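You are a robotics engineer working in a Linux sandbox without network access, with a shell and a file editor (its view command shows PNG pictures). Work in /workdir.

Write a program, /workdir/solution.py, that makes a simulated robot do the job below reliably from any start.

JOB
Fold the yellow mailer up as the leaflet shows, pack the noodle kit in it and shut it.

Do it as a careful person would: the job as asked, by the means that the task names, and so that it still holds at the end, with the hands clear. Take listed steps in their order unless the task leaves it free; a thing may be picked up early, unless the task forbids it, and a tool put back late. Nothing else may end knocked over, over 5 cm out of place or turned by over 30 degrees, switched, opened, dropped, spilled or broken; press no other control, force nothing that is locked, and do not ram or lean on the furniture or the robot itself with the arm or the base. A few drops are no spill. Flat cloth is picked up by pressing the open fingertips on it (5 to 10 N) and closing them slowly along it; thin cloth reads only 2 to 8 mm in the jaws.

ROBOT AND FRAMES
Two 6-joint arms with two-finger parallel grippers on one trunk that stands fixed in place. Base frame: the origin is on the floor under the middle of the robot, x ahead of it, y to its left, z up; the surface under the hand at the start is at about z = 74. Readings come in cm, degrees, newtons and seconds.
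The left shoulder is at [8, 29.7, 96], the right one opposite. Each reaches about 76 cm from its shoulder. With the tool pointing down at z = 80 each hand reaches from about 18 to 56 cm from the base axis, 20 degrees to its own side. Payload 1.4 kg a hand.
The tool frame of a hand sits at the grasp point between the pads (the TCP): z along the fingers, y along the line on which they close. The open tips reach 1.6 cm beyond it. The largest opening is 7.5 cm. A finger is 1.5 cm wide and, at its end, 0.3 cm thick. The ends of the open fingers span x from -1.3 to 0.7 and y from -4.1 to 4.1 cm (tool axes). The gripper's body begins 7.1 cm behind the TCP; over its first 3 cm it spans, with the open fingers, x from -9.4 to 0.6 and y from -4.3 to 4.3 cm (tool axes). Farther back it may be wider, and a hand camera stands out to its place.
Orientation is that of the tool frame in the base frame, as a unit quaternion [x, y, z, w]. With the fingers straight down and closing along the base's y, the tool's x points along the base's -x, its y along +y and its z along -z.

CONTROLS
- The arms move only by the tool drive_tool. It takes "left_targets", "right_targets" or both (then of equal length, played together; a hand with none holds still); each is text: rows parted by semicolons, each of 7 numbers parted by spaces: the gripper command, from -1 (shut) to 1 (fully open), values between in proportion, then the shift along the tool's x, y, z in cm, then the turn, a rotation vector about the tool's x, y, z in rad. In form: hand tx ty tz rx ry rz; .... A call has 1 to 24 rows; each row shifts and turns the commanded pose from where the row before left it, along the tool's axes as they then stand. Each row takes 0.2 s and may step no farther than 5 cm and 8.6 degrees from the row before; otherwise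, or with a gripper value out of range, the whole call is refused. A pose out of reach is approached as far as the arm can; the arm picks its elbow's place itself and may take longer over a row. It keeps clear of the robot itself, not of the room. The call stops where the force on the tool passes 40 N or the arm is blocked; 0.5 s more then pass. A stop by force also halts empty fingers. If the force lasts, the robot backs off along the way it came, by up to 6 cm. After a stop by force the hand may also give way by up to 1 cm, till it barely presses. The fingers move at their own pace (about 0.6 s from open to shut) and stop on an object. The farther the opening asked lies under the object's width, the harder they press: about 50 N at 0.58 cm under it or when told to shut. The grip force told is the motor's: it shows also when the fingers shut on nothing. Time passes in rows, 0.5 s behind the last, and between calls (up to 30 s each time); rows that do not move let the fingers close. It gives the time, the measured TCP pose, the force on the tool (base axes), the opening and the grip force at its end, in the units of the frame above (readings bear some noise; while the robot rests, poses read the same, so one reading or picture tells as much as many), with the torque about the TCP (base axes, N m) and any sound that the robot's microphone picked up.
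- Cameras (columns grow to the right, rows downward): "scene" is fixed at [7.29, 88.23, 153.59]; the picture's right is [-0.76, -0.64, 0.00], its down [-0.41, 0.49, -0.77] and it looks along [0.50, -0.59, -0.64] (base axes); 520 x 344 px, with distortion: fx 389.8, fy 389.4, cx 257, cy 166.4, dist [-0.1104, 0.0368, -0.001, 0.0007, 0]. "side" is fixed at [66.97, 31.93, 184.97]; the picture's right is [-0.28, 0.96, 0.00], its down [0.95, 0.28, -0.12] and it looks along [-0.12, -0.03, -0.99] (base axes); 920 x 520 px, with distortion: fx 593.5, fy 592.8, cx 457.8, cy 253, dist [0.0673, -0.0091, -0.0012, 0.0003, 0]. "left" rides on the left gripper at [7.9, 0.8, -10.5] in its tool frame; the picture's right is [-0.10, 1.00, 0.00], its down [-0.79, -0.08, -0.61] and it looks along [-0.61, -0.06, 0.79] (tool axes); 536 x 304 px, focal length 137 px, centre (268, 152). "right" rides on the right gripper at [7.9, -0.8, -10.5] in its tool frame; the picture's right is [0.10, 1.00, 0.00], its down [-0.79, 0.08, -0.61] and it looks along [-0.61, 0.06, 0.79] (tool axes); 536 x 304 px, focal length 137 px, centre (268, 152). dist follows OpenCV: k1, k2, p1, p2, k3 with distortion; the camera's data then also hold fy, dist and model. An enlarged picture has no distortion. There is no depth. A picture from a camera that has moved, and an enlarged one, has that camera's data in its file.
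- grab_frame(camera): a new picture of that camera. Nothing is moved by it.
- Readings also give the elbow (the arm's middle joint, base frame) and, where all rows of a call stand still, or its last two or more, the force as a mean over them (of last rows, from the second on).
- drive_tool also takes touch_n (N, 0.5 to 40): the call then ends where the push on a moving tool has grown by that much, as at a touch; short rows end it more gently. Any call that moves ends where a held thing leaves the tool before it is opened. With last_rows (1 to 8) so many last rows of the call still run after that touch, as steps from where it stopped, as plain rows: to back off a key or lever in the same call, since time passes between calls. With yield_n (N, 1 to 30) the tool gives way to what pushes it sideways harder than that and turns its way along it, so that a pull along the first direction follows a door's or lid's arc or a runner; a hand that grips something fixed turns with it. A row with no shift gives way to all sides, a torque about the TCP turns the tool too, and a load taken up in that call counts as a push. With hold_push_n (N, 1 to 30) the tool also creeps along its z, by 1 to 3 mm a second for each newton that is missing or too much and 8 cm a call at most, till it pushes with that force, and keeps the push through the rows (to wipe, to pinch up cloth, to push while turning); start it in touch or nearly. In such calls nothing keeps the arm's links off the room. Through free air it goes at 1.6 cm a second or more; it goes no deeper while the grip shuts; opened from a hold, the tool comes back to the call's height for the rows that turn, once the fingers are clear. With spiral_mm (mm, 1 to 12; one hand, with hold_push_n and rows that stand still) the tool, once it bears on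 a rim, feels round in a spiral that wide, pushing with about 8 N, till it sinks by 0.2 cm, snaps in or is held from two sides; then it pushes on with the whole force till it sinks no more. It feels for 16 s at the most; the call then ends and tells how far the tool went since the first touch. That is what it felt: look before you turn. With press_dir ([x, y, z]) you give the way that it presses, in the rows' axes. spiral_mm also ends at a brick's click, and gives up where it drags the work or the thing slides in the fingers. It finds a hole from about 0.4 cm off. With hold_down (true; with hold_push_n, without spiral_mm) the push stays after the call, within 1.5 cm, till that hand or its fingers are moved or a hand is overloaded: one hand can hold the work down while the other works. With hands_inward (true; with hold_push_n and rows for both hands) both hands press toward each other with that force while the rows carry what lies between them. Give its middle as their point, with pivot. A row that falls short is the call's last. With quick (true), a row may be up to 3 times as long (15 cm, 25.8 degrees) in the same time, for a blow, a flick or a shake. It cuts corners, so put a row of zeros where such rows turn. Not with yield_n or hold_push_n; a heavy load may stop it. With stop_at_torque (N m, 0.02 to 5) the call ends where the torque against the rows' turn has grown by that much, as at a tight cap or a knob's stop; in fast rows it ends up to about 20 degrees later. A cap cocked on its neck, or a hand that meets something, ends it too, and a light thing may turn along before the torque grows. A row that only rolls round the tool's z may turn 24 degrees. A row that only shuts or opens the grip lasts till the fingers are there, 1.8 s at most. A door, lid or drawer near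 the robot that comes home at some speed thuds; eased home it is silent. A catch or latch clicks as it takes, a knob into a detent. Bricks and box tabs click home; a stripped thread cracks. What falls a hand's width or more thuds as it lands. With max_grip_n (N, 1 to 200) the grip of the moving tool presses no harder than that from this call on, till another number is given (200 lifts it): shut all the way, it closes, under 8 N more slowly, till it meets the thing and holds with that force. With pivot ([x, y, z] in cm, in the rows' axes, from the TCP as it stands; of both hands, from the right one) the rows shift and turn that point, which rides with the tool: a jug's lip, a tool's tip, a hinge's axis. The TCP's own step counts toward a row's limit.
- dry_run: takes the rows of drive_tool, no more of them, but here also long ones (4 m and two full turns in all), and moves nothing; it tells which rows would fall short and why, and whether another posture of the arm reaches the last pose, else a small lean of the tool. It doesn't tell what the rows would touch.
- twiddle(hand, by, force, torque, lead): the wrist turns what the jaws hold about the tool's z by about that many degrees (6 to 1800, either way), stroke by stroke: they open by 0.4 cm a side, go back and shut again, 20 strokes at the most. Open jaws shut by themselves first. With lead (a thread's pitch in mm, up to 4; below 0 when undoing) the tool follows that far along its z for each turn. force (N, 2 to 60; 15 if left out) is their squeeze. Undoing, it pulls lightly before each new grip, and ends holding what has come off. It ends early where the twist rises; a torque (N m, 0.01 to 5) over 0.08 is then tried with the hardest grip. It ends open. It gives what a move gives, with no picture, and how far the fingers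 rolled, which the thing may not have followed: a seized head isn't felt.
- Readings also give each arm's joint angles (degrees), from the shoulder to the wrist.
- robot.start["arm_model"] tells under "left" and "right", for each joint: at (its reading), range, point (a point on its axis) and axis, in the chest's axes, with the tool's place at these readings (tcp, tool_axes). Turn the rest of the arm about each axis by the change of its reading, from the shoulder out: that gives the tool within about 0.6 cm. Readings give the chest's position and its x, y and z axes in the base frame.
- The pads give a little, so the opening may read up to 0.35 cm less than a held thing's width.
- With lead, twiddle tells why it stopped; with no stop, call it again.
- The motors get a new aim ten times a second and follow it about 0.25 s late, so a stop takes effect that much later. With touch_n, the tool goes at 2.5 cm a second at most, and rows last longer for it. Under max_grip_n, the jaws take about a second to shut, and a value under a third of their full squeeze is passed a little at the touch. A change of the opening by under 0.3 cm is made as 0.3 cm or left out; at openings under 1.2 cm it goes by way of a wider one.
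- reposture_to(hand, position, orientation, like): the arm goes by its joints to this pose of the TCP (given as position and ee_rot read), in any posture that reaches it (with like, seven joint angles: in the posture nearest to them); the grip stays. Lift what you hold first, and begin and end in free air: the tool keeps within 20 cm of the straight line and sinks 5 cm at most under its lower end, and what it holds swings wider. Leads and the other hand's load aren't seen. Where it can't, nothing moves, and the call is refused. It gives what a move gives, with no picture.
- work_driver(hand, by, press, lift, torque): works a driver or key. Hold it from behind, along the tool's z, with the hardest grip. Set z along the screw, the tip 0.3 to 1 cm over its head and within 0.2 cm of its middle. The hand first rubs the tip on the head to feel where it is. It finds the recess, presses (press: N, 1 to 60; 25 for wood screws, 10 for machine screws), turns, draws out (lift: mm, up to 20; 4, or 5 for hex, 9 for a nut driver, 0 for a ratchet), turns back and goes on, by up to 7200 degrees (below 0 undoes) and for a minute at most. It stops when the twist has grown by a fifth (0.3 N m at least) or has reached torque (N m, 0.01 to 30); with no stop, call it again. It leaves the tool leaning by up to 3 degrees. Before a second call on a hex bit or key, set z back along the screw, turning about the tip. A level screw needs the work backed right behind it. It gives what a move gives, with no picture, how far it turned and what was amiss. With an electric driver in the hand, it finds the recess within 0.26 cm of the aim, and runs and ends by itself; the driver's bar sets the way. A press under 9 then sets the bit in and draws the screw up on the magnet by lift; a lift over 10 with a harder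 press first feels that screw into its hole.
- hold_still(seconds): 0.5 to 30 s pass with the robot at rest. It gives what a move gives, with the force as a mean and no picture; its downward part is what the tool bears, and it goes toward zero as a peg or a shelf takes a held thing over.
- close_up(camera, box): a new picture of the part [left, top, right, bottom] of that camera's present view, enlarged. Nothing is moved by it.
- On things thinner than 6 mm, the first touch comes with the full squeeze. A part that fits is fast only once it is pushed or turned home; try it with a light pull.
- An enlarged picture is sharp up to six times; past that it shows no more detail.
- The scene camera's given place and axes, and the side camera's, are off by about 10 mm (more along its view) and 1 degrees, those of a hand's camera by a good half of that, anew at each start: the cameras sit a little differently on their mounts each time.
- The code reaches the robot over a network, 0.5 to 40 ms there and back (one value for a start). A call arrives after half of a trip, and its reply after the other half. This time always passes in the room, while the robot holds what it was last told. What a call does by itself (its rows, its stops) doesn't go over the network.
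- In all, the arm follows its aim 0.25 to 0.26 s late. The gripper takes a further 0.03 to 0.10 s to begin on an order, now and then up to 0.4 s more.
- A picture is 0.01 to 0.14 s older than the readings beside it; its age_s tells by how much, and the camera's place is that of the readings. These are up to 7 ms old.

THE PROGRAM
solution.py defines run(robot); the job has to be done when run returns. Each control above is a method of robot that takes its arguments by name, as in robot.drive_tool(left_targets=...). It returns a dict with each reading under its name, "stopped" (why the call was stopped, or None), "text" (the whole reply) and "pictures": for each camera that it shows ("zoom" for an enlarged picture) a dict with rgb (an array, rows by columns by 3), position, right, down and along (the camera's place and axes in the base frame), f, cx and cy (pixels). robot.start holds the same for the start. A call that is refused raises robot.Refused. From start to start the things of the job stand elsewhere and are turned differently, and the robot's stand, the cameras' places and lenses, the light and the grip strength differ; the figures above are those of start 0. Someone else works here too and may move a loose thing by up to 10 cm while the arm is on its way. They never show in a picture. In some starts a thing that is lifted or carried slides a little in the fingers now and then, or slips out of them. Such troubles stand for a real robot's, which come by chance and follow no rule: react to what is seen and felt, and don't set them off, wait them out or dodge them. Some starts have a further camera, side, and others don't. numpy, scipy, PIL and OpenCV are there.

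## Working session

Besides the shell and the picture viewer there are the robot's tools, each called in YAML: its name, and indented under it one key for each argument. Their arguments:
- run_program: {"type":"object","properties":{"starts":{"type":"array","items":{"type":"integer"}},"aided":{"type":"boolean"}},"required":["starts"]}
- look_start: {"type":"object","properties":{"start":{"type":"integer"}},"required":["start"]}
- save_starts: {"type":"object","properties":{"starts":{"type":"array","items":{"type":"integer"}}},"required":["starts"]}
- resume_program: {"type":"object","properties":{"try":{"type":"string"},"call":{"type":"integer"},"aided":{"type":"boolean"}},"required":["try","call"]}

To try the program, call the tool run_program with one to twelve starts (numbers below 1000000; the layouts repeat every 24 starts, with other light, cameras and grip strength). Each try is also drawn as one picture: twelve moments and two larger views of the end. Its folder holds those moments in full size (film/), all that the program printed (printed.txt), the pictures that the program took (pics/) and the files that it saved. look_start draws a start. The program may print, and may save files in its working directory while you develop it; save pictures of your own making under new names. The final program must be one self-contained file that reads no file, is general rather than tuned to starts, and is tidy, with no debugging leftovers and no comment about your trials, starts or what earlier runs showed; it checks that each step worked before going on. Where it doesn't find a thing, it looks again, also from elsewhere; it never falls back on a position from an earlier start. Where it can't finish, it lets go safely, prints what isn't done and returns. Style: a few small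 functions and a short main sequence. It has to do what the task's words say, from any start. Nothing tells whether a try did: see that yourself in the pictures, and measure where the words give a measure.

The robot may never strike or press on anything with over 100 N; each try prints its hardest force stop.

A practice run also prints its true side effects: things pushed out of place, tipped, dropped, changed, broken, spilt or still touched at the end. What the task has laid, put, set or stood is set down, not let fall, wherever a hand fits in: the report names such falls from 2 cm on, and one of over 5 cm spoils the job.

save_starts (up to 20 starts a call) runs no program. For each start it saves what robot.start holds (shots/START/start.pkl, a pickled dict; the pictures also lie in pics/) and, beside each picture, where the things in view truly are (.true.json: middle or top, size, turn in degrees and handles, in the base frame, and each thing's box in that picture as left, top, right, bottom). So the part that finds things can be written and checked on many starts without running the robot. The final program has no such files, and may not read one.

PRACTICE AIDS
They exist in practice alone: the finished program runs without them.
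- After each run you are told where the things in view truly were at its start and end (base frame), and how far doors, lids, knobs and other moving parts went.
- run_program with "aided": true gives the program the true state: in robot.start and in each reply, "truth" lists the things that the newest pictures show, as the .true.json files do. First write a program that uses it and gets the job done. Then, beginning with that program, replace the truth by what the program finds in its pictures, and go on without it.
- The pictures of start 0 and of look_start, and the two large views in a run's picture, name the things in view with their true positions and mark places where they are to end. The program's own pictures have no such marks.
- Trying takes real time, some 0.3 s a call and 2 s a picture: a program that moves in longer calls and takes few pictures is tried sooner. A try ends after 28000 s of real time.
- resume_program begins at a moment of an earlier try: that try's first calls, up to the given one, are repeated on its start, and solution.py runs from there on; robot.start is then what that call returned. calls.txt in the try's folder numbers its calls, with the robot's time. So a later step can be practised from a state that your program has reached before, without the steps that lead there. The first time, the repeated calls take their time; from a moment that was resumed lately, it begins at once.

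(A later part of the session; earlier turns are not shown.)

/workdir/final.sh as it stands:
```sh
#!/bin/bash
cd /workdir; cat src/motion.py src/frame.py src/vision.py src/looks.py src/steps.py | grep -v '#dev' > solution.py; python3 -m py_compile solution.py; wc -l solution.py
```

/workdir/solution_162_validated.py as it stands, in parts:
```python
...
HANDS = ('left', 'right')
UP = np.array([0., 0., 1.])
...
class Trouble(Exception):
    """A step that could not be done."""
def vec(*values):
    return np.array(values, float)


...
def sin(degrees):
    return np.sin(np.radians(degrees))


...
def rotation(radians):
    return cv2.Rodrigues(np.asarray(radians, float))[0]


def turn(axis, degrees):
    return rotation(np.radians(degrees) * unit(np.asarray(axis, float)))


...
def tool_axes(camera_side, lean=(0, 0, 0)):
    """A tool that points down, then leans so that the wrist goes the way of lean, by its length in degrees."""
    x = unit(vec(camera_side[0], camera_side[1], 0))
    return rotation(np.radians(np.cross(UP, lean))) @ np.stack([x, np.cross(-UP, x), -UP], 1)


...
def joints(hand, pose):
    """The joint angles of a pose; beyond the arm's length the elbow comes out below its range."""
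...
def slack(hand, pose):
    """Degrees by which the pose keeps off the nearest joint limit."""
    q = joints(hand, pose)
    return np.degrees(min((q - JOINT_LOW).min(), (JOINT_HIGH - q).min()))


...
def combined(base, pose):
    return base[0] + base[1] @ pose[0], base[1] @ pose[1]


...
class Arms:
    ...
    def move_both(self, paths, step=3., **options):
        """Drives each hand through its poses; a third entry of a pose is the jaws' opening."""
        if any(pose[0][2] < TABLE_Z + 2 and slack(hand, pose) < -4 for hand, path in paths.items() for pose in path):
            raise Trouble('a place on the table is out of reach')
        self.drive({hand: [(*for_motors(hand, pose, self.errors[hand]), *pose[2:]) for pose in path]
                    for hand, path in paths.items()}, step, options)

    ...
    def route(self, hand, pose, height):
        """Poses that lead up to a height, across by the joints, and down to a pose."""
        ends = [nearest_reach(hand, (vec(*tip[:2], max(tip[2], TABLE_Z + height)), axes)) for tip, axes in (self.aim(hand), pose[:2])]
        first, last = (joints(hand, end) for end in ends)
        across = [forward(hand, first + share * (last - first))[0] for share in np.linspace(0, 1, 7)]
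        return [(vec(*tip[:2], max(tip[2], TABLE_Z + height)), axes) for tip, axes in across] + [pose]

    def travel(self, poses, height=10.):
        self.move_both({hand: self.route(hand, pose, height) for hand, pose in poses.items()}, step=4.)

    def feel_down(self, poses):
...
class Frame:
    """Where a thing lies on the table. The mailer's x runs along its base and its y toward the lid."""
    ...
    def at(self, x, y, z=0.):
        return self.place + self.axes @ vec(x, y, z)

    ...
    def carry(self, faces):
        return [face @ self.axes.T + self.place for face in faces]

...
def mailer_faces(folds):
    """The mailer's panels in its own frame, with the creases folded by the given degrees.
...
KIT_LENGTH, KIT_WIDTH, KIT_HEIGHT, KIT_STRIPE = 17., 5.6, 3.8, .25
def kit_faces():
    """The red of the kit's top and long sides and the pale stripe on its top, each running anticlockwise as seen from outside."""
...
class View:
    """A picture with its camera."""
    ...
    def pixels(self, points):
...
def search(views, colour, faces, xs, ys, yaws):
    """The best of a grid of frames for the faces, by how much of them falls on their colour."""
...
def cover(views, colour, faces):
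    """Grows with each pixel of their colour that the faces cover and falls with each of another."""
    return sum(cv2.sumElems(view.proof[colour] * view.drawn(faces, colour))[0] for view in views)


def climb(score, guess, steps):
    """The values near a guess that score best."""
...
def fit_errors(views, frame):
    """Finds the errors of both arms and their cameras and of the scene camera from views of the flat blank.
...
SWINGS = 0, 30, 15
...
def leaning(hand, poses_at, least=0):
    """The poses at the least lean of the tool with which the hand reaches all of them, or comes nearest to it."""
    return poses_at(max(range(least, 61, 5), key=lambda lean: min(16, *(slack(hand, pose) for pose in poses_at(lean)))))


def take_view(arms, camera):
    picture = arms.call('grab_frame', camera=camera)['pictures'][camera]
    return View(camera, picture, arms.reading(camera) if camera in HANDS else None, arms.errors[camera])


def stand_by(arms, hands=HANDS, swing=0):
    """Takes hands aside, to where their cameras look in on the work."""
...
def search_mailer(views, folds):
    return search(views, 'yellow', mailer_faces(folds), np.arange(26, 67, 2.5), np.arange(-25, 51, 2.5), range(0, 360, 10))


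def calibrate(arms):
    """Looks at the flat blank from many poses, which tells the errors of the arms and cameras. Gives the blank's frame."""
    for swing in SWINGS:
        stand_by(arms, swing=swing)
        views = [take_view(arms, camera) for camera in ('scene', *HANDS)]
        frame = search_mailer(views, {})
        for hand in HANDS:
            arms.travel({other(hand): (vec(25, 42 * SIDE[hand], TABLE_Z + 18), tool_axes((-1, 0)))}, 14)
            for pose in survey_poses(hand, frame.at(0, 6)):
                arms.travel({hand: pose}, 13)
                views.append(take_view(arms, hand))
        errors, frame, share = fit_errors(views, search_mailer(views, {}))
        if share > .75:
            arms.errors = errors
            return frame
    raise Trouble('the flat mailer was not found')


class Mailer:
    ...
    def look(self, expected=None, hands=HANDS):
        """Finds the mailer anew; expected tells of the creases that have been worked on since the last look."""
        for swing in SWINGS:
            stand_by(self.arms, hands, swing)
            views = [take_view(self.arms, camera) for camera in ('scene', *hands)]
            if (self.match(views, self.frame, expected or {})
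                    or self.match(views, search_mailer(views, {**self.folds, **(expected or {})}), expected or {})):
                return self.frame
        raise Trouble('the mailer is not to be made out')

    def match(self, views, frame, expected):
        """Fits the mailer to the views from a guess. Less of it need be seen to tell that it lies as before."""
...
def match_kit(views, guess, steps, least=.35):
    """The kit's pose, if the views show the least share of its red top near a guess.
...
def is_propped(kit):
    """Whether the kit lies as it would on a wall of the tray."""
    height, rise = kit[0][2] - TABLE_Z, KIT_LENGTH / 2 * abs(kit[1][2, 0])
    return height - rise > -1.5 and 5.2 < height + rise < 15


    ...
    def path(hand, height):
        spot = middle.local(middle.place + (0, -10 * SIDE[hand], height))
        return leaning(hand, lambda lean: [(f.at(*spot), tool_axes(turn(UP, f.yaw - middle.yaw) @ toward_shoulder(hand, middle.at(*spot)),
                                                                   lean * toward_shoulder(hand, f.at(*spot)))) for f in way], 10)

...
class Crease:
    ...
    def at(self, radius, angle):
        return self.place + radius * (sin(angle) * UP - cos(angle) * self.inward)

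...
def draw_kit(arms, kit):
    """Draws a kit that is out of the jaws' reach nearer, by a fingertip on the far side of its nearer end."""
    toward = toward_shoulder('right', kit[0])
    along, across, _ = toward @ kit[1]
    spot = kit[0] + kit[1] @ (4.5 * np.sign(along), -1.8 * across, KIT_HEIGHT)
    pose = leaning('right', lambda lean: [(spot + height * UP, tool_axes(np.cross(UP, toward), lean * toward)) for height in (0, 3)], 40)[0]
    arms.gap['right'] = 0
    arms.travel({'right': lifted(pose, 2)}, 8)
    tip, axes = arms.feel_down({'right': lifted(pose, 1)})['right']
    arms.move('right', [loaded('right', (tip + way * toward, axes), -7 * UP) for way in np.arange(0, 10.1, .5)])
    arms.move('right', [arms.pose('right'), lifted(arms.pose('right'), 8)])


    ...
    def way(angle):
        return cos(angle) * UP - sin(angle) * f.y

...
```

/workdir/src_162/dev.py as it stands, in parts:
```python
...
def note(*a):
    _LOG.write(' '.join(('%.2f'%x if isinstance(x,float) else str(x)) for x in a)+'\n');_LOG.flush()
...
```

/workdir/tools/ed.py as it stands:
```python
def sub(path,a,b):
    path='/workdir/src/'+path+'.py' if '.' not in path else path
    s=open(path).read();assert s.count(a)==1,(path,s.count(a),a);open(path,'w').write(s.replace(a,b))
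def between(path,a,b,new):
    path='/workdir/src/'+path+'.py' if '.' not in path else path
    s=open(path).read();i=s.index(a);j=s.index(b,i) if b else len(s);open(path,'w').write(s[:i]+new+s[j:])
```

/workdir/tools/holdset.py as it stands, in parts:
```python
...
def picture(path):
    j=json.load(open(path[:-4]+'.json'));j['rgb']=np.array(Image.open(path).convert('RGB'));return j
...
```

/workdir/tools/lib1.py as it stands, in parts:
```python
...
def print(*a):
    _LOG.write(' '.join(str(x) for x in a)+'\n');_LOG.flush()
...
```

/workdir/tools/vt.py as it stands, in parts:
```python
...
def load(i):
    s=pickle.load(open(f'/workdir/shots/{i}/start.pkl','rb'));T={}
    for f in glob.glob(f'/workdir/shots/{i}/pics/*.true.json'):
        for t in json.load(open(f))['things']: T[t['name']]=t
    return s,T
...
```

resume_program:
  try: "166_start120"
  call: 176
  aided: true

```text
start 120: the program ran to its end; ended at 529 s after 165 calls; force stops 0; side effects: none; picture: runs/168_start120/film.png
truly, at the start (base frame, cm): yellow mailer middle [39.9, 20.8, 74.1], turned -85.0 degrees; noodle kit middle [71.5, -6.4, 75.9], turned 150.0 degrees; yellow mailer inside top [40.2, 20.8, 74.2], turned -85.0 degrees; yellow mailer left outer wall middle [38.7, 34.4, 74.1], turned to 0.0 degrees (shut 90.0, open 0.0); yellow mailer left wall top middle [38.5, 37.7, 74.1], turned to 0.0 degrees (shut 90.0, open 0.0); yellow mailer left front ear middle [29.2, 33.3, 74.1], turned to -0.0 degrees (shut 90.0, open 0.0); yellow mailer left inner wall middle [38.2, 41.0, 74.1], turned to 0.0 degrees (shut 90.0, open 0.0); yellow mailer left back ear middle [48.3, 34.8, 74.1], turned to 0.0 degrees (shut 90.0, open 0.0); yellow mailer front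 wall middle [30.2, 20.0, 74.1], turned to 0.0 degrees (shut 90.0, open 0.0); yellow mailer back wall middle [49.5, 21.6, 74.1], turned to -0.0 degrees (shut 90.0, open 0.0); yellow mailer left lid wing middle [58.3, 34.4, 74.1], turned to 0.0 degrees (shut 90.0, open 0.0); yellow mailer right outer wall middle [41.0, 7.1, 74.1], turned to 0.0 degrees (shut 90.0, open 0.0); yellow mailer lid middle [59.1, 22.4, 74.1], turned to 0.0 degrees (shut 90.0, open 0.0); yellow mailer right front ear middle [31.4, 6.7, 74.1], turned to -0.0 degrees (shut 90.0, open 0.0); yellow mailer right back ear middle [50.5, 8.3, 74.1], turned to 0.0 degrees (shut 90.0, open 0.0); yellow mailer right wall top middle [41.2, 3.8, 74.1], turned to 0.0 degrees (shut 90.0, open 0.0)
truly, at the end (base frame, cm): yellow mailer middle [39.9, 20.8, 74.1], turned -85.0 degrees; noodle kit middle [52.6, -11.8, 75.9], turned 176.0 degrees; yellow mailer inside top [40.2, 20.8, 74.2], turned -85.0 degrees; yellow mailer left front ear middle [29.2, 33.3, 74.1], turned to -0.0 degrees (shut 90.0, open 0.0); yellow mailer left inner wall middle [38.2, 41.0, 74.1], turned to 0.0 degrees (shut 90.0, open 0.0); yellow mailer left wall top middle [38.5, 37.7, 74.1], turned to 0.0 degrees (shut 90.0, open 0.0); yellow mailer left outer wall middle [38.7, 34.4, 74.1], turned to 0.0 degrees (shut 90.0, open 0.0); yellow mailer front wall middle [30.2, 20.0, 74.1], turned to 0.0 degrees (shut 90.0, open 0.0); yellow mailer left back ear middle [48.3, 34.8, 74.1], turned to 0.0 degrees (shut 90.0, open 0.0); yellow mailer right inner wall middle [41.5, 0.5, 74.1], turned to 0.0 degrees (shut 90.0, open 0.0); yellow mailer right wall top middle [41.2, 3.8, 74.1], turned to 0.0 degrees (shut 90.0, open 0.0); yellow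 mailer right outer wall middle [41.0, 7.1, 74.1], turned to 0.0 degrees (shut 90.0, open 0.0); yellow mailer back wall middle [49.5, 21.6, 74.1], turned to -0.0 degrees (shut 90.0, open 0.0); yellow mailer right back ear middle [50.5, 8.3, 74.1], turned to 0.0 degrees (shut 90.0, open 0.0); yellow mailer right front ear middle [31.4, 6.7, 74.1], turned to -0.0 degrees (shut 90.0, open 0.0); yellow mailer left lid wing middle [58.3, 34.4, 74.1], turned to 0.0 degrees (shut 90.0, open 0.0)
truly, parts that move: yellow mailer left outer wall turns from 90 (shut) to 0 (open) degrees: 0 at the start, 0 to 0 on the way, 0 at the end; yellow mailer left wall top turns from 90 (shut) to 0 (open) degrees: 0 at the start, 0 to 0 on the way, 0 at the end; yellow mailer left front ear turns from 90 (shut) to 0 (open) degrees: -0 at the start, -0 to -0 on the way, -0 at the end; yellow mailer left inner wall turns from 90 (shut) to 0 (open) degrees: 0 at the start, 0 to 0 on the way, 0 at the end; yellow mailer left back ear turns from 90 (shut) to 0 (open) degrees: 0 at the start, 0 to 0 on the way, 0 at the end; yellow mailer front wall turns from 90 (shut) to 0 (open) degrees: 0 at the start, 0 to 0 on the way, 0 at the end; yellow mailer back wall turns from 90 (shut) to 0 (open) degrees: -0 at the start, -0 to -0 on the way, -0 at the end; yellow mailer left lid wing turns from 90 (shut) to 0 (open) degrees: 0 at the start, 0 to 0 on the way, 0 at the end
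```

```bash
cd /workdir; grep -v '^$' runs/168_start120/log.txt | cut -c1-230
```

```text
[tip 1.8 z3.8 F3 lean55 kit 1.3] [tip 3.8 z3.8 F4 lean55 kit 2.4] [tip 5.9 z3.8 F4 lean55 kit 3.2]
roll 90 lean 55 force 7 touch z 3.8 tip moved [-5.5 -2.2 -0. ] F [3. 1. 5.] kit [71.5, -6.4, 75.9] 150.00 -> [68.4, -7.3, 75.9] 156.00 0
[tip 1.8 z3.8 F4 lean50 kit 0.3] [tip 3.9 z3.8 F4 lean50 kit 0.6] [tip 5.9 z3.8 F5 lean49 kit 0.8]
roll 90 lean 50 force 7 touch z 3.8 tip moved [-5.5 -2.1 -0. ] F [ 2. -0.  5.] kit [68.4, -7.3, 75.9] 156.00 -> [67.6, -7.5, 75.9] 157.00 0
[tip 1.7 z3.8 F3 lean45 kit 0.3] [tip 3.7 z3.8 F5 lean45 kit 0.5] [tip 5.7 z3.8 F2 lean45 kit 1.6]
roll 90 lean 45 force 7 touch z 3.7 tip moved [-5.3 -2.2 -0. ] F [2. 1. 3.] kit [67.6, -7.5, 75.9] 157.00 -> [66.0, -7.8, 75.9] 160.00 0
[tip 1.6 z3.8 F3 lean40 kit 1.4] [tip 3.5 z3.8 F3 lean40 kit 3.0] [tip 5.5 z3.8 F3 lean40 kit 4.8]
roll 90 lean 40 force 7 touch z 3.7 tip moved [-5.2 -2.  -0. ] F [3. 1. 3.] kit [66.0, -7.8, 75.9] 160.00 -> [61.4, -9.2, 75.9] 166.00 0
[tip 1.7 z3.9 F1 lean40 kit 1.2] [tip 3.7 z3.9 F1 lean40 kit 2.6] [tip 5.7 z3.9 F1 lean40 kit 4.1]
roll 90 lean 40 force 4 touch z 3.7 tip moved [-5.3 -2.1  0.1] F [3. 1. 2.] kit [61.4, -9.2, 75.9] 166.00 -> [57.4, -10.1, 75.9] 172.00 0
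[tip 1.4 z3.8 F3 lean30 kit 1.2] [tip 3.5 z3.8 F4 lean30 kit 3.1] [tip 5.7 z3.8 F2 lean29 kit 5.1]
roll 90 lean 30 force 7 touch z 3.7 tip moved [-5.3 -2.2 -0. ] F [2. 1. 2.] kit [57.4, -10.1, 75.9] 172.00 -> [52.6, -11.8, 75.9] 176.00 0
```

```bash
cd /workdir; tail -8 runs/165_start120/calls.txt; cat > solution.py <<'E'
def run(robot):
    print('\n'.join(l for l in robot.start['text'].splitlines() if l.startswith(('right','stopped'))))
    robot.grab_frame(camera='scene')
E
```

```text
295 641.1 s grab_frame
296 646.0 s drive_tool
297 646.0 s grab_frame
298 652.6 s drive_tool
299 652.7 s grab_frame
300 657.2 s drive_tool
301 657.2 s grab_frame
302 664.2 s drive_tool
```

resume_program:
  try: "165_start120"
  call: 302

```text
start 120: the program ran to its end; ended at 664 s after 1 calls; force stops 0; side effects: none; picture: runs/169_start120/film.png
truly, at the start (base frame, cm): yellow mailer middle [39.9, 20.8, 74.1], turned -85.0 degrees; noodle kit middle [71.5, -6.4, 75.9], turned 150.0 degrees; yellow mailer inside top [40.2, 20.8, 74.2], turned -85.0 degrees; yellow mailer left outer wall middle [38.7, 34.4, 74.1], turned to 0.0 degrees (shut 90.0, open 0.0); yellow mailer left wall top middle [38.5, 37.7, 74.1], turned to 0.0 degrees (shut 90.0, open 0.0); yellow mailer left front ear middle [29.2, 33.3, 74.1], turned to -0.0 degrees (shut 90.0, open 0.0); yellow mailer left inner wall middle [38.2, 41.0, 74.1], turned to 0.0 degrees (shut 90.0, open 0.0); yellow mailer left back ear middle [48.3, 34.8, 74.1], turned to 0.0 degrees (shut 90.0, open 0.0); yellow mailer front wall middle [30.2, 20.0, 74.1], turned to 0.0 degrees (shut 90.0, open 0.0); yellow mailer back wall middle [49.5, 21.6, 74.1], turned to -0.0 degrees (shut 90.0,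 open 0.0); yellow mailer left lid wing middle [58.3, 34.4, 74.1], turned to 0.0 degrees (shut 90.0, open 0.0); yellow mailer right outer wall middle [41.0, 7.1, 74.1], turned to 0.0 degrees (shut 90.0, open 0.0); yellow mailer lid middle [59.1, 22.4, 74.1], turned to 0.0 degrees (shut 90.0, open 0.0); yellow mailer right front ear middle [31.4, 6.7, 74.1], turned to -0.0 degrees (shut 90.0, open 0.0); yellow mailer right back ear middle [50.5, 8.3, 74.1], turned to 0.0 degrees (shut 90.0, open 0.0); yellow mailer right wall top middle [41.2, 3.8, 74.1], turned to 0.0 degrees (shut 90.0, open 0.0)
truly, at the end (base frame, cm): yellow mailer middle [39.9, 20.8, 74.1], turned -85.0 degrees; noodle kit middle [67.4, -6.8, 75.9], turned 157.0 degrees; yellow mailer inside top [40.2, 20.8, 74.2], turned -85.0 degrees; yellow mailer left front ear middle [29.2, 33.3, 74.1], turned to -0.0 degrees (shut 90.0, open 0.0); yellow mailer left inner wall middle [38.2, 41.0, 74.1], turned to 0.0 degrees (shut 90.0, open 0.0); yellow mailer left wall top middle [38.5, 37.7, 74.1], turned to 0.0 degrees (shut 90.0, open 0.0); yellow mailer left outer wall middle [38.7, 34.4, 74.1], turned to 0.0 degrees (shut 90.0, open 0.0); yellow mailer front wall middle [30.2, 20.0, 74.1], turned to 0.0 degrees (shut 90.0, open 0.0); yellow mailer left back ear middle [48.3, 34.8, 74.1], turned to 0.0 degrees (shut 90.0, open 0.0); yellow mailer right inner wall middle [41.5, 0.5, 74.1], turned to 0.0 degrees (shut 90.0, open 0.0); yellow mailer right wall top middle [41.2, 3.8, 74.1], turned to 0.0 degrees (shut 90.0, open 0.0); yellow mailer back wall middle [49.5, 21.6, 74.1], turned to -0.0 degrees (shut 90.0, open 0.0); yellow mailer right outer wall middle [41.0, 7.1, 74.1], turned to 0.0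 degrees (shut 90.0, open 0.0); yellow mailer right front ear middle [31.4, 6.7, 74.1], turned to -0.0 degrees (shut 90.0, open 0.0); yellow mailer left lid wing middle [58.3, 34.4, 74.1], turned to 0.0 degrees (shut 90.0, open 0.0); yellow mailer right back ear middle [50.5, 8.3, 74.1], turned to 0.0 degrees (shut 90.0, open 0.0)
truly, parts that move: yellow mailer left outer wall turns from 90 (shut) to 0 (open) degrees: 0 at the start, 0 to 0 on the way, 0 at the end; yellow mailer left wall top turns from 90 (shut) to 0 (open) degrees: 0 at the start, 0 to 0 on the way, 0 at the end; yellow mailer left front ear turns from 90 (shut) to 0 (open) degrees: -0 at the start, -0 to -0 on the way, -0 at the end; yellow mailer left inner wall turns from 90 (shut) to 0 (open) degrees: 0 at the start, 0 to 0 on the way, 0 at the end; yellow mailer left back ear turns from 90 (shut) to 0 (open) degrees: 0 at the start, 0 to 0 on the way, 0 at the end; yellow mailer front wall turns from 90 (shut) to 0 (open) degrees: 0 at the start, 0 to 0 on the way, 0 at the end; yellow mailer back wall turns from 90 (shut) to 0 (open) degrees: -0 at the start, -0 to -0 on the way, -0 at the end; yellow mailer left lid wing turns from 90 (shut) to 0 (open) degrees: 0 at the start, 0 to 0 on the way, 0 at the end
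right_position: [42.89, -27.53, 93.17]
right_ee_rot: [-0.389, 0.918, 0.054, 0.047]
right_ft_force: [0.6, 0.1, 0.3]
right_torque: [-0.02, -0.02, 0.01]
right_gripper_width: 2.0
right_grip_force: 0.0
right_joint angles: [4.9, 26.5, 0.0, 81.9, 68.4, 82.4, -40.9]
right_elbow: [19.7, -28.81, 119.59]
right joints allow a turn about the tool's z of: [160.0, -70.0]
stopped in row 21 (right hand): the arm was blocked; the commanded pose is now the measured one
```

```bash
cd /workdir; cp solution_162_validated.py solution.py; cat > t.py <<'E'
import sys,glob,pickle,time
import importlib.util
spec=importlib.util.spec_from_file_location('s','/workdir/solution_162_validated.py');s=importlib.util.module_from_spec(spec);spec.loader.exec_module(s)
globals().update(vars(s))
for f in sorted(glob.glob('runs/166_start120/cal*.pkl')):
    d=pickle.load(open(f,'rb'));views=[View(n,p,r,np.zeros(15)) for n,p,r in d['views']]
    faces=mailer_faces({});t=time.time()
    c=[search(views,'yellow',faces,np.arange(26,67,2.5),np.arange(-25,51,2.5),range(a,a+60,10)) for a in range(0,360,60)]
    t1=time.time()
    print(f,[(x.place[:2].tolist(),x.yaw,round(cover(views,'yellow',x.carry(faces))/1000)) for x in c],round(t1-t,1),round(time.time()-t1,1))
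    b=max(c,key=lambda x:cover(views,'yellow',x.carry(faces)));t=time.time();r=fit_errors(views,b);print(r[1].place,r[1].yaw,r[2],round(time.time()-t,1))
# reach of the drawing fingertip
for lean in (25,30,35,40,45):
    out=[]
    for need in (16,4):
        out.append(max(r for r in np.arange(40,80,.5) if min(slack('right',(vec(6+r,-30,77.8+h),tool_axes(np.cross(UP,vec(-1,0,0)),lean*vec(-1,0,0)))) for h in (0,3))>need))
        out.append(max(r for r in np.arange(40,80,.5) if slack('right',(vec(6+r,-30,74),tool_axes(vec(-1,0,0),lean*vec(-1,0,0))))>need))
    print(lean,'side-on/blank, slack16 then slack4',out)
E
python3 t.py; cat tools/ed.py
```

```text
runs/166_start120/cal117.pkl [([46.0, 15.0], 20, 468), ([51.0, 15.0], 60, 431), ([46.0, 25.0], 170, 453), ([46.0, 22.5], 190, 402), ([38.5, 20.0], 280, 511), ([38.5, 17.5], 300, 457)] 4.5 0.1
[39.81172534 20.83446449 74.        ] 274.56796537670937 0.9758425290784373 7.2
runs/166_start120/cal176.pkl [([46.0, 15.0], 20, 472), ([51.0, 15.0], 60, 440), ([46.0, 25.0], 170, 460), ([46.0, 22.5], 190, 406), ([38.5, 20.0], 280, 516), ([38.5, 17.5], 300, 465)] 3.7 0.1
[39.78054169 20.82362966 74.        ] 274.55411242094186 0.9800357568533969 6.4
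runs/166_start120/cal58.pkl [([46.0, 15.0], 20, 471), ([51.0, 15.0], 60, 434), ([48.5, 27.5], 150, 475), ([46.0, 22.5], 190, 400), ([38.5, 20.0], 280, 511), ([38.5, 17.5], 300, 460)] 4.2 0.1
[39.77590494 20.83943928 74.        ] 274.57326406045195 0.9827950498038032 6.7
25 side-on/blank, slack16 then slack4 [np.float64(61.0), np.float64(57.5), np.float64(62.5), np.float64(59.0)]
30 side-on/blank, slack16 then slack4 [np.float64(63.0), np.float64(60.0), np.float64(64.5), np.float64(61.5)]
35 side-on/blank, slack16 then slack4 [np.float64(65.0), np.float64(62.0), np.float64(66.5), np.float64(63.5)]
40 side-on/blank, slack16 then slack4 [np.float64(67.0), np.float64(64.0), np.float64(68.5), np.float64(65.5)]
45 side-on/blank, slack16 then slack4 [np.float64(69.0), np.float64(66.0), np.float64(70.0), np.float64(67.5)]
def sub(path,a,b):
    path='/workdir/src/'+path+'.py' if '.' not in path else path
    s=open(path).read();assert s.count(a)==1,(path,s.count(a),a);open(path,'w').write(s.replace(a,b))
def between(path,a,b,new):
    path='/workdir/src/'+path+'.py' if '.' not in path else path
    s=open(path).read();i=s.index(a);j=s.index(b,i) if b else len(s);open(path,'w').write(s[:i]+new+s[j:])
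```

```bash
cd /workdir; grep -h -E '!|trouble|TROUBLE' runs/166_start120/log.txt | cut -c1-200 | head; echo ---; grep -l "was blocked" runs/1[3-6]*/log.txt | wc -l;  grep -H -B1 "was blocked" runs/1[4-6]*/log.txt | cut -c1-220 | tail -12; echo ---; awk 'NR>=176' runs/165_start120/calls.txt | tr '\n' ';' | sed 's/ s drive_tool/D/g; s/ s grab_frame/G/g; s/ s reposture_to/P/g' | cut -c1-1500
```

```text
  !#275 stopped in row 11 (right hand): the force on the tool changed by as much as was asked; the commanded pose now lies on the row's line, as far along as the tool got
  !slack #275 right 3/4 0 [24. 62. 33. 55. 24. 38.] [ 63. -10.  89.]
---
3
runs/150_start9/log.txt-#547 wings pinched: M(41.5 0.0 -91 0) Lwi=1 Rwi=-0  | l(-13.4 6.8 13.7) lag(-0.1 -0.2 -0.2) F(-1 0 2) w0.14 | r(13.1 6.8 13.6) lag(0.0 0.0 -0.1) F(-0 0 1) w0.14
runs/150_start9/log.txt:  !#548 stopped in row 20 (left hand): the arm was blocked (arm near the other arm); the commanded pose is now the measured one
runs/150_start9/log.txt:  trouble in not folded: left wing, right wing a hand met something: stopped in row 20 (left hand): the arm was blocked (arm near the other arm); the commanded pose is now the measured one
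---
176 372.6G;177 389.4D;178 393.7D;179 393.7G;180 398.2D;181 398.2G;182 399.3G;183 399.3G;184 406.4D;185 406.4G;186 411.0D;187 411.0G;188 418.2D;189 419.1D;190 420.0D;191 420.7D;192 421.4D;193 422.1D;194 422.8D;195 423.5D;196 424.3D;197 425.0D;198 425.7D;199 426.4D;200 427.1D;201 429.4D;202 434.0D;203 434.0G;204 439.0D;205 439.0G;206 446.4D;207 447.1D;208 447.1G;209 451.7D;210 451.7G;211 458.4D;212 459.1D;213 459.1G;214 463.7D;215 463.7G;216 471.0D;217 471.0G;218 476.0D;219 476.0G;220 483.2D;221 484.1D;222 484.8D;223 485.5D;224 486.2D;225 487.0D;226 487.7D;227 488.4D;228 489.1D;229 489.8D;230 490.5D;231 491.3D;232 492.0D;233 496.7D;234 498.0D;235 502.6D;236 502.7G;237 507.2D;238 507.2G;239 515.2D;240 515.2G;241 520.1D;242 520.1G;243 527.2D;244 528.1D;245 528.8D;246 529.5D;247 530.3D;248 531.0D;249 531.7D;250 532.4D;251 533.1D;252 533.9D;253 534.6D;254 539.3D;255 540.8D;256 545.3D;257 545.3G;258 549.8D;259 549.8G;260 557.2D;261 557.2G;262 561.7D;263 561.7G;264 565.9D;265 568.5D;266 575.1D;267 579.5D;268 584.0D;269 584.0G;270 588.6D;271 588.6G;272 592.6D;273 595.3D;274 601.2D;275 605.8D;276 610.7D;277 610.7G;278 615.2D;279 615.2G;280 625.7D;281 626.6D;282 627.3D;283 628.0D;284 628.8D;285 629.5D;286 630.2D;287 630.9D;288 631.6D;289 632.4D;290 633.1D;291 633.8D;292 634.5D;293 636.8D;294 641.1D;295 641.1G;296 646.0D;297 646.0G;298 652.6D;299 652.7G;300 657.2D;301 657.2G;302 664.2D;
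```

```bash
cd /workdir; ls runs/*/kit*.pkl | wc -l; ls runs/*/look*.pkl | wc -l; nproc; python3 - <<'E'
import sys
sys.path.insert(0,'tools')
from ed import *
sub('looks','''    """The poses at the least lean of the tool with which the hand reaches all of them, or comes nearest to it."""
    return poses_at(max(range(least, 61, 5), key=lambda lean: min(16, *(slack(hand, pose) for pose in poses_at(lean)))))
''','''    """The poses at the least lean of the tool with which the hand reaches all of them, or comes nearest to it.
    Fingertips that lean past 40 degrees slide on card, so the arm rather stretches."""
    def ease(lean):
        return min(0, *(slack(hand, pose) - (16 if lean < 40 else 6) for pose in poses_at(lean)))

    return poses_at(max(range(least, 61, 5), key=ease))
''')
sub('looks','''    return search(views, 'yellow', mailer_faces(folds), np.arange(26, 67, 2.5), np.arange(-25, 51, 2.5), range(0, 360, 10))
''','''    """The three likeliest frames of the mailer, each turned another way."""
    faces = mailer_faces(folds)
    frames = [search(views, 'yellow', faces, np.arange(26, 67, 2.5), np.arange(-25, 51, 2.5), range(yaw, yaw + 60, 10))
              for yaw in range(0, 360, 60)]
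    return sorted(frames, key=lambda frame: -cover(views, 'yellow', frame.carry(faces)))[:3]
''')
sub('looks',"        frame = search_mailer(views, {})\n","        frame = search_mailer(views, {})[0]\n")
between('looks',"        errors, frame, share = fit_errors(views, search_mailer","    raise Trouble('the flat mailer","""        for guess in search_mailer(views, {}):
            errors, frame, share = fit_errors(views, guess)
            note('calibrated', share, *[np.r_[np.degrees(errors[h][:6]), errors[h][6:12]].round(1) for h in HANDS])  #dev
            if share > .75:
                arms.errors = errors
                return frame
""")
between('looks',"        for swing in SWINGS:\n            stand_by(self.arms","        raise Trouble('the mailer is not","""        expected = expected or {}
        for swing in SWINGS:
            stand_by(self.arms, hands, swing)
            views = [take_view(self.arms, camera) for camera in ('scene', *hands)]
            if (self.match(views, self.frame, expected)
                    or any(self.match(views, guess, expected) for guess in search_mailer(views, {**self.folds, **expected}))):
                return self.frame
""")
sub('steps',"(4.5 * np.sign(along), -1.8 * across, KIT_HEIGHT)","(6.3 * np.sign(along), -1.5 * across, KIT_HEIGHT)")
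sub('steps',"for height in (0, 3)], 40)[0]","for height in (0, 3)], 25)[0]")
sub('motion',"""        self.move_both({hand: self.route(hand, pose, height) for hand, pose in poses.items()}, step=4.)
""","""        \"\"\"Takes hands along their routes. An arm that is held up with no force on its tool sets out once more.\"\"\"
        def set_out():
            self.move_both({hand: self.route(hand, pose, height) for hand, pose in poses.items()}, step=4.)

        try:
            set_out()
        except Trouble as trouble:
            if 'blocked' not in str(trouble):
                raise
            set_out()
""")
E
./final.sh
cat > t.py <<'E'
import sys,glob,pickle,time,os
os.environ['OMP_NUM_THREADS']='1'
import importlib.util
spec=importlib.util.spec_from_file_location('s','/workdir/solution.py');s=importlib.util.module_from_spec(spec);spec.loader.exec_module(s)
globals().update(vars(s));cv2.setNumThreads(1)
def one(f):
    d=pickle.load(open(f,'rb'))
    if not d['kit'] or d['age']>2 or d['errors'] is None or d['span']>20: return
    views=[View(n,p,r,d['errors'][n]) for n,p,r in d['views']];middle,span=d['middle'],d['span']
    def like(k):
        if k is None: return None
        best=[]
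        for half in (0,180):
            p,a=combined(k,(np.zeros(3),turn(UP,half)));*red,st=[x@a.T+p for x in kit_faces()]
            best.append(cover(views,'red',red)+cover(views,'stripe',[st]))
        return max(best)
    def found(pitch, steps):
        rest = vec(0, KIT_STRIPE * KIT_WIDTH / 2, KIT_LENGTH / 2 * sin(pitch)), turn((0, 1, 0), pitch)
        top = kit_faces()[0] @ rest[1].T + rest[0][2] * UP
        near = search(views, 'red', [top], *(at + np.arange(-span, span, 1.5) for at in middle[:2]), range(0, 360 if pitch else 180, 12))
        return match_kit(views, combined(near.pose, rest), steps)
    a=found(30,(2,2,1,8,10));b=found(0,(2,2,0,0,10))
    geo=lambda k:(k[0][2]-74,8.5*abs(k[1][2,0])) if k else None
    return f,d['kit']['centre'],d['kit'].get('tilt'),geo(a),bool(a and is_propped(a)),like(a),like(b)
if __name__=='__main__':
    from multiprocessing import Pool
    fs=sorted(glob.glob('runs/1[4-6]*/kit*.pkl'));print(len(fs))
    with Pool(os.cpu_count()) as p: R=[r for r in p.map(one,fs) if r]
    pickle.dump(R,open('v/kitfits.pkl','wb'));print(len(R))
    for f,c,tilt,g,pr,la,lb in R:
        if pr or (tilt or 0)>8 or (g and g[0]+g[1]>4): print(f[5:],c,tilt,np.round(g,1) if g else None,'PROP' if pr else '-',la and round(la),lb and round(lb))
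E
timeout 550 python3 t.py
```

```text
153
2851
2
1433 solution.py
```

```bash
cd /workdir; python3 - <<'E'
s=open('t.py').read()
s=s.replace("    with Pool(os.cpu_count()) as p: R=[r for r in p.map(one,fs) if r]\n","    R=[];t0=time.time()\n    for f in fs:\n        r=one(f)\n        if r: R.append(r)\n        if time.time()-t0>400: print('cut at',f);break\n")
open('t.py','w').write(s)
E
OMP_NUM_THREADS=1 OPENBLAS_NUM_THREADS=1 timeout 560 python3 -u t.py
```

```text
(no output)
```

```bash
cd /workdir; sed -i "s/if __name__=='__main__':/if True:/" t.py; OMP_NUM_THREADS=1 OPENBLAS_NUM_THREADS=1 timeout 560 python3 -u t.py
```

```text
153
143
153_start20/kit105.pkl [43.2, -3.8, 79.7] 26 [3.6 3.8] PROP 2634 2103
153_start20/kit147.pkl [42.8, -5.5, 80.1] 30 [3.9 4.3] PROP 2863 2325
153_start20/kit156.pkl [42.3, 7.0, 79.2] 23 [5.2 3.5] PROP 2324 2201
153_start20/kit160.pkl [42.3, 7.0, 79.2] 23 [3.5 3.2] PROP 2632 2388
153_start20/kit176.pkl [35.6, 0.0, 79.2] 23 [3.1 3.2] PROP 3169 2180
153_start20/kit183.pkl [39.4, 2.3, 79.2] 23 [3.2 3.3] PROP 2826 2203
153_start20/kit190.pkl [41.9, 4.7, 79.2] 23 [3.8 3.4] PROP 2573 2200
153_start20/kit207.pkl [35.0, -1.9, 79.2] 22 [3.2 3.2] PROP 2933 2143
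153_start20/kit215.pkl [39.6, 1.2, 79.2] 22 [3.3 3.2] PROP 3542 2787
153_start20/kit219.pkl [39.6, 1.2, 79.2] 22 [3.2 3.2] PROP 3112 2062
153_start20/kit226.pkl [44.0, 3.9, 79.2] 22 [3.3 3.2] PROP 2426 None
153_start20/kit26.pkl [41.2, -14.4, 80.0] 30 [4.  4.3] PROP 6348 4122
153_start20/kit49.pkl [41.8, -5.9, 80.3] 32 [4.2 4.7] PROP 2861 None
153_start20/kit71.pkl [42.2, -17.8, 79.1] 23 [3.1 3.2] PROP 5654 4405
153_start20/kit75.pkl [42.2, -17.8, 79.1] 23 [3.3 3.1] PROP 4483 3385
153_start20/kit98.pkl [42.6, -3.9, 79.7] 27 [3.5 3.9] PROP 2993 2359
154_start20/kit128.pkl [41.5, -12.3, 80.1] 32 [4.4 4.4] PROP 6401 3971
154_start20/kit152.pkl [40.8, -3.8, 80.2] 31 [4.1 4.4] PROP 2929 None
154_start20/kit26.pkl [41.4, -5.9, 80.2] 31 [4.1 4.4] PROP 3109 2293
154_start20/kit69.pkl [41.5, -13.0, 80.1] 32 [4.2 4.3] PROP 6164 3779
154_start20/kit85.pkl [41.9, -12.9, 80.0] 31 [4.1 4.3] PROP 6455 4113
155_start49/kit120.pkl [42.3, -3.2, 79.3] 23 [3.1 3.3] PROP 3755 2982
155_start49/kit124.pkl [42.3, -3.2, 79.3] 23 [3.1 3.3] PROP 3912 2882
155_start49/kit147.pkl [41.4, -2.9, 79.3] 23 [3.2 3.3] PROP 3868 3157
155_start49/kit151.pkl [41.4, -2.9, 79.3] 23 [3.1 3.5] PROP 4046 2967
155_start49/kit174.pkl [41.1, -15.4, 79.8] 30 [3.9 4. ] PROP 7356 5244
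155_start49/kit197.pkl [40.7, -4.5, 79.7] 27 [3.8 3.8] PROP 4111 3040
155_start49/kit26.pkl [41.5, -6.9, 80.5] 34 [4.8 4.9] PROP 3888 2506
155_start49/kit49.pkl [41.2, -1.9, 79.2] 22 [2.9 3.1] PROP 3921 3337
155_start49/kit53.pkl [41.2, -1.9, 79.2] 22 [3.  3.1] PROP 4278 3182
155_start49/kit76.pkl [41.1, -10.3, 82.3] 2 [6.  0.5] PROP 8382 4396
155_start49/kit84.pkl [42.5, -11.3, 80.4] 33 [4.3 4.7] PROP 4791 3426
156_start49/kit101.pkl [41.0, -12.4, 79.9] 29 None - None 4789
156_start49/kit105.pkl [41.0, -12.4, 79.9] 29 [3.9 4. ] PROP 6059 4123
156_start49/kit194.pkl [41.0, -14.4, 79.2] 24 None - None None
156_start49/kit201.pkl [41.0, -14.4, 79.2] 24 [4.3 3.6] PROP 3620 3362
156_start49/kit205.pkl [41.0, -14.4, 79.2] 24 [3.6 3.4] PROP 5869 4416
156_start49/kit41.pkl [41.1, -14.6, 79.8] 29 None - None None
156_start49/kit47.pkl [41.1, -14.6, 79.8] 29 [3.5 4. ] PROP 10569 7856
156_start49/kit51.pkl [41.1, -14.6, 79.8] 29 [4.  4.1] PROP 6060 4292
158_start10/kit550.pkl [40.9, -14.5, 80.0] 31 None - None 7070
158_start10/kit554.pkl [40.9, -14.5, 80.0] 31 [4.3 4.3] PROP 5440 3086
158_start16/kit529.pkl [41.8, -6.0, 80.3] 32 None - None None
158_start16/kit535.pkl [41.8, -6.0, 80.3] 32 [3.4 4.4] PROP 3697 None
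158_start16/kit539.pkl [41.8, -6.0, 80.3] 32 [4.7 4.5] PROP 2811 1814
158_start18/kit573.pkl [43.1, -15.9, 79.6] 26 None - None None
158_start18/kit579.pkl [43.1, -15.9, 79.6] 26 [3.6 3.9] PROP 6758 4689
158_start2/kit520.pkl [40.5, -19.2, 79.0] 22 None - None None
158_start2/kit526.pkl [40.5, -19.2, 79.0] 22 [3.5 3.8] PROP 4466 3598
158_start2/kit538.pkl [41.0, -24.0, 75.9] 0 [2.8 2.1] - 4125 4858
158_start32/kit547.pkl [41.2, -17.0, 79.3] 25 None - None None
158_start32/kit553.pkl [41.2, -17.0, 79.3] 25 [3.3 3.8] PROP 4185 2957
158_start32/kit565.pkl [41.0, -23.4, 75.9] 0 [1.6 3.1] - 3687 4656
158_start38/kit578.pkl [41.6, -14.0, 80.1] 32 None - None None
158_start38/kit584.pkl [41.6, -14.0, 80.1] 32 [4.1 4.5] PROP 6096 4054
158_start7/kit531.pkl [41.4, -18.1, 79.1] 24 None - None None
158_start7/kit537.pkl [41.4, -18.1, 79.1] 24 [3.7 3.5] PROP 4934 4179
161_start85/kit67.pkl [43.0, -21.6, 75.9] 0 [2.9 1.9] - 4764 5420
166_start120/kit253.pkl [69.5, -6.8, 75.9] 0 [4.1 0.9] - 2451 1784
166_start120/kit273.pkl [61.5, -9.3, 75.9] 0 [4.1 1.1] - 4072 2941
166_start120/kit280.pkl [63.0, -8.7, 75.9] 0 [3.5 0.7] - 3447 2625
```

```bash
cd /workdir; cat > t2.py <<'E'
import sys,glob,pickle,time,os
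exec(open('/workdir/solution.py').read())
rows=[]
for f in ('166_start120/kit253','166_start120/kit273'):
    d=pickle.load(open(f'runs/{f}.pkl','rb'));views=[View(n,p,r,d['errors'][n]) for n,p,r in d['views']];k=d['kit']
    row=[]
    for v in views:
        F=Frame(*k['centre'][:2],k['yaw']);c=v.pixels(F.at(0,0,2));S=4
        x0,y0=int(c[0]-70),int(c[1]-50);x0=max(x0,0);y0=max(y0,0)
        for im in (v.picture['rgb'],np.dstack([v.red*255,v.yellow*255,(v.proof['stripe']>0)*255]).astype(np.uint8)):
            im=cv2.resize(np.ascontiguousarray(im[y0:y0+100,x0:x0+140]),None,fx=3,fy=3,interpolation=cv2.INTER_NEAREST)
            for face in F.carry(kit_faces()): cv2.polylines(im,[np.round((v.pixels(face)+.5-(x0,y0))*3).astype(np.int32)],True,(0,255,0),1)
            row.append(im)
    rows.append(np.hstack(row))
cv2.imwrite('v/a.png',np.vstack(rows)[...,::-1])
E
python3 t2.py
```

```text
(no output)
```

View /workdir/v/a.png

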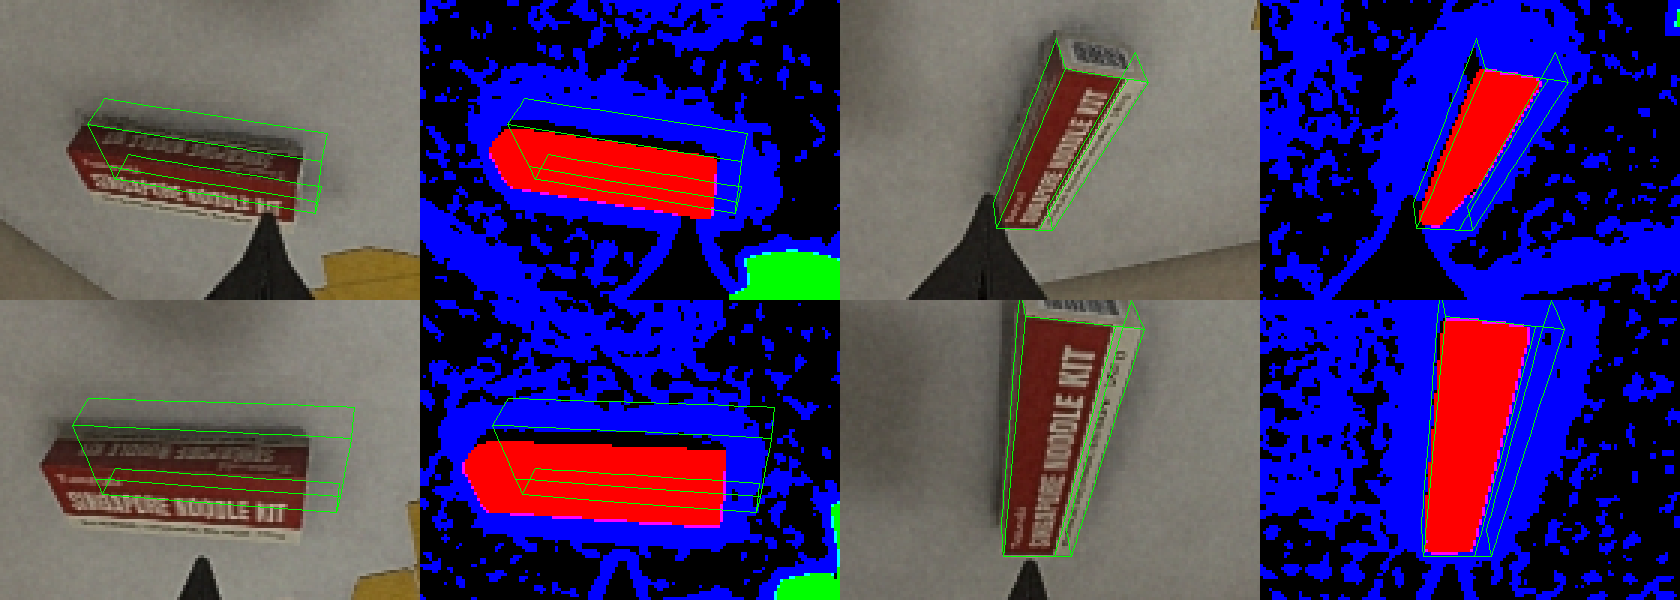

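```bash
cd /workdir; cat > t2.py <<'E'
import sys,glob,pickle,time,os
exec(open('/workdir/solution.py').read())
ims=[]
for f in sorted(glob.glob('runs/166_start120/kit*.pkl')):
    d=pickle.load(open(f,'rb'));views=[View(n,p,r,d['errors'][n]) for n,p,r in d['views']];k=d['kit'];m=d['mailer']
    F=Frame(*k['centre'][:2],k['yaw']);out=[]
    for v in views:
        place,axes=v.place.copy(),v.axes.copy()
        def like(x):
            v.axes=axes@rotation(np.radians(x));best=[]
            for half in (0,180):
                *red,st=Frame(*F.place[:2],F.yaw+half).carry(kit_faces());best.append(cover([v],'red',red))
            return max(best)-3*x[2]**2
        x=climb(like,(0,0,0),(3,3,1));v.axes=axes
        out.append('%s q%s age%.2f'%(x[:2].round(1),np.degrees(joints('right',v.reading)).round().astype(int),v.picture.get('age_s',-1)))
    print(f[-10:-4],k['centre'][:2],*out)
    if f[-7:-4] in('204','253','273'):
        v=views[0];im=v.picture['rgb'].copy()
        for face in F.carry(kit_faces())+Frame(*m['centre'][:2],m['yaw']).carry(mailer_faces({})): cv2.polylines(im,[np.round(v.pixels(face)).astype(np.int32)],True,(0,255,0),1)
        ims.append(im)
cv2.imwrite('v/a.png',np.hstack(ims)[...,::-1])
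E
python3 t2.py
```

```text
kit181 [71.5, -6.4] [-0.7 -0.3] q[ 16  43  55  78  -8 -42] age0.03 [-0.8  0. ] q[20 44 54 78  8 41] age0.04
kit186 [71.5, -6.4] [-0.7  0.3] q[ 18  50  59  36  -9 -39] age0.02 [-0.6 -0.4] q[21 50 59 36  8 38] age0.04
kit204 [71.0, -6.5] [-0.3  0.5] q[ 17  52  45  64  -8 -40] age0.05 [-0.2  0.6] q[21 51 47 63  8 40] age0.04
kit209 [71.0, -6.5] [0.4 0.6] q[ 17  51  58  37  -9 -39] age0.05 [-0.4 -0.4] q[21 52 56 37  8 38] age0.04
kit229 [70.2, -6.6] [1.  1.6] q[ 17  52  45  65  -8 -41] age0.04 [-0.   0.5] q[21 52 45 64  8 40] age0.03
kit234 [70.2, -6.6] [1.3 1.7] q[ 18  52  55  39  -8 -39] age0.04 [0.2 0.2] q[21 51 57 37  8 38] age0.03
kit253 [69.5, -6.8] [2.8 3. ] q[ 17  52  45  64  -8 -41] age0.03 [0.  0.5] q[22 51 46 64  8 40] age0.04
kit257 [69.5, -6.8] [0.  0.8] q[ 18  60  36  55  -8 -39] age0.04 [ 0.5 -0.2] q[22 60 37 54  8 39] age0.02
kit273 [61.5, -9.3] [4.4 5.1] q[ 17  47  53  61  -8 -41] age0.02 [ 0.1 -0.1] q[22 47 54 60  8 40] age0.04
kit280 [63.0, -8.7] [4.2 4.2] q[ 17  46  55  60  -8 -40] age0.02 [-0.1  0.3] q[21 47 54 60  8 39] age0.04
kit291 [67.0, -25.1] [-0.   1.1] q[  3  58  32  70  -8 -40] age0.03 [ 1.1 -0.4] q[ 7 59 32 70  8 40] age0.03
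```

View /workdir/v/a.png

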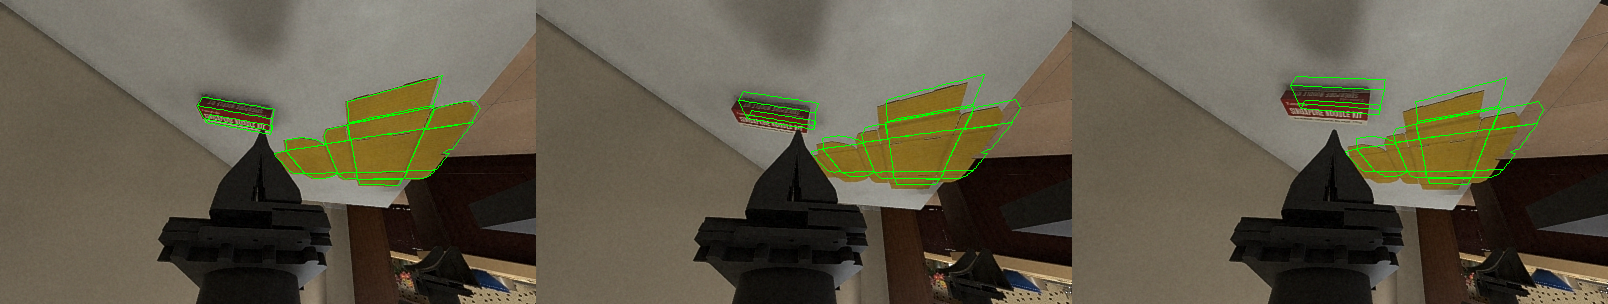

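```bash
cd /workdir; sed -n 266,273p runs/166_start120/calls.txt; cat > solution.py <<'E'
import numpy as np, cv2
def run(robot):
    first=None
    r=robot.start
    for k in range(4):
        g=robot.grab_frame(camera='right');p=g['pictures']['right']
        im=cv2.cvtColor(p['rgb'],cv2.COLOR_RGB2GRAY).astype(np.float32)[60:130,190:350]
        first=im if first is None else first
        print(r['time'],r['right_position'],r['right_joint angles'],np.round(p['along'],3),np.round(cv2.phaseCorrelate(first,im)[0],1))
        r=robot.hold_still(seconds=.5)
E
```

```text
266 551.6 s drive_tool
267 556.4 s drive_tool
268 556.4 s grab_frame
269 557.7 s drive_tool
270 562.2 s drive_tool
271 562.2 s grab_frame
272 566.7 s drive_tool
273 566.7 s grab_frame
```

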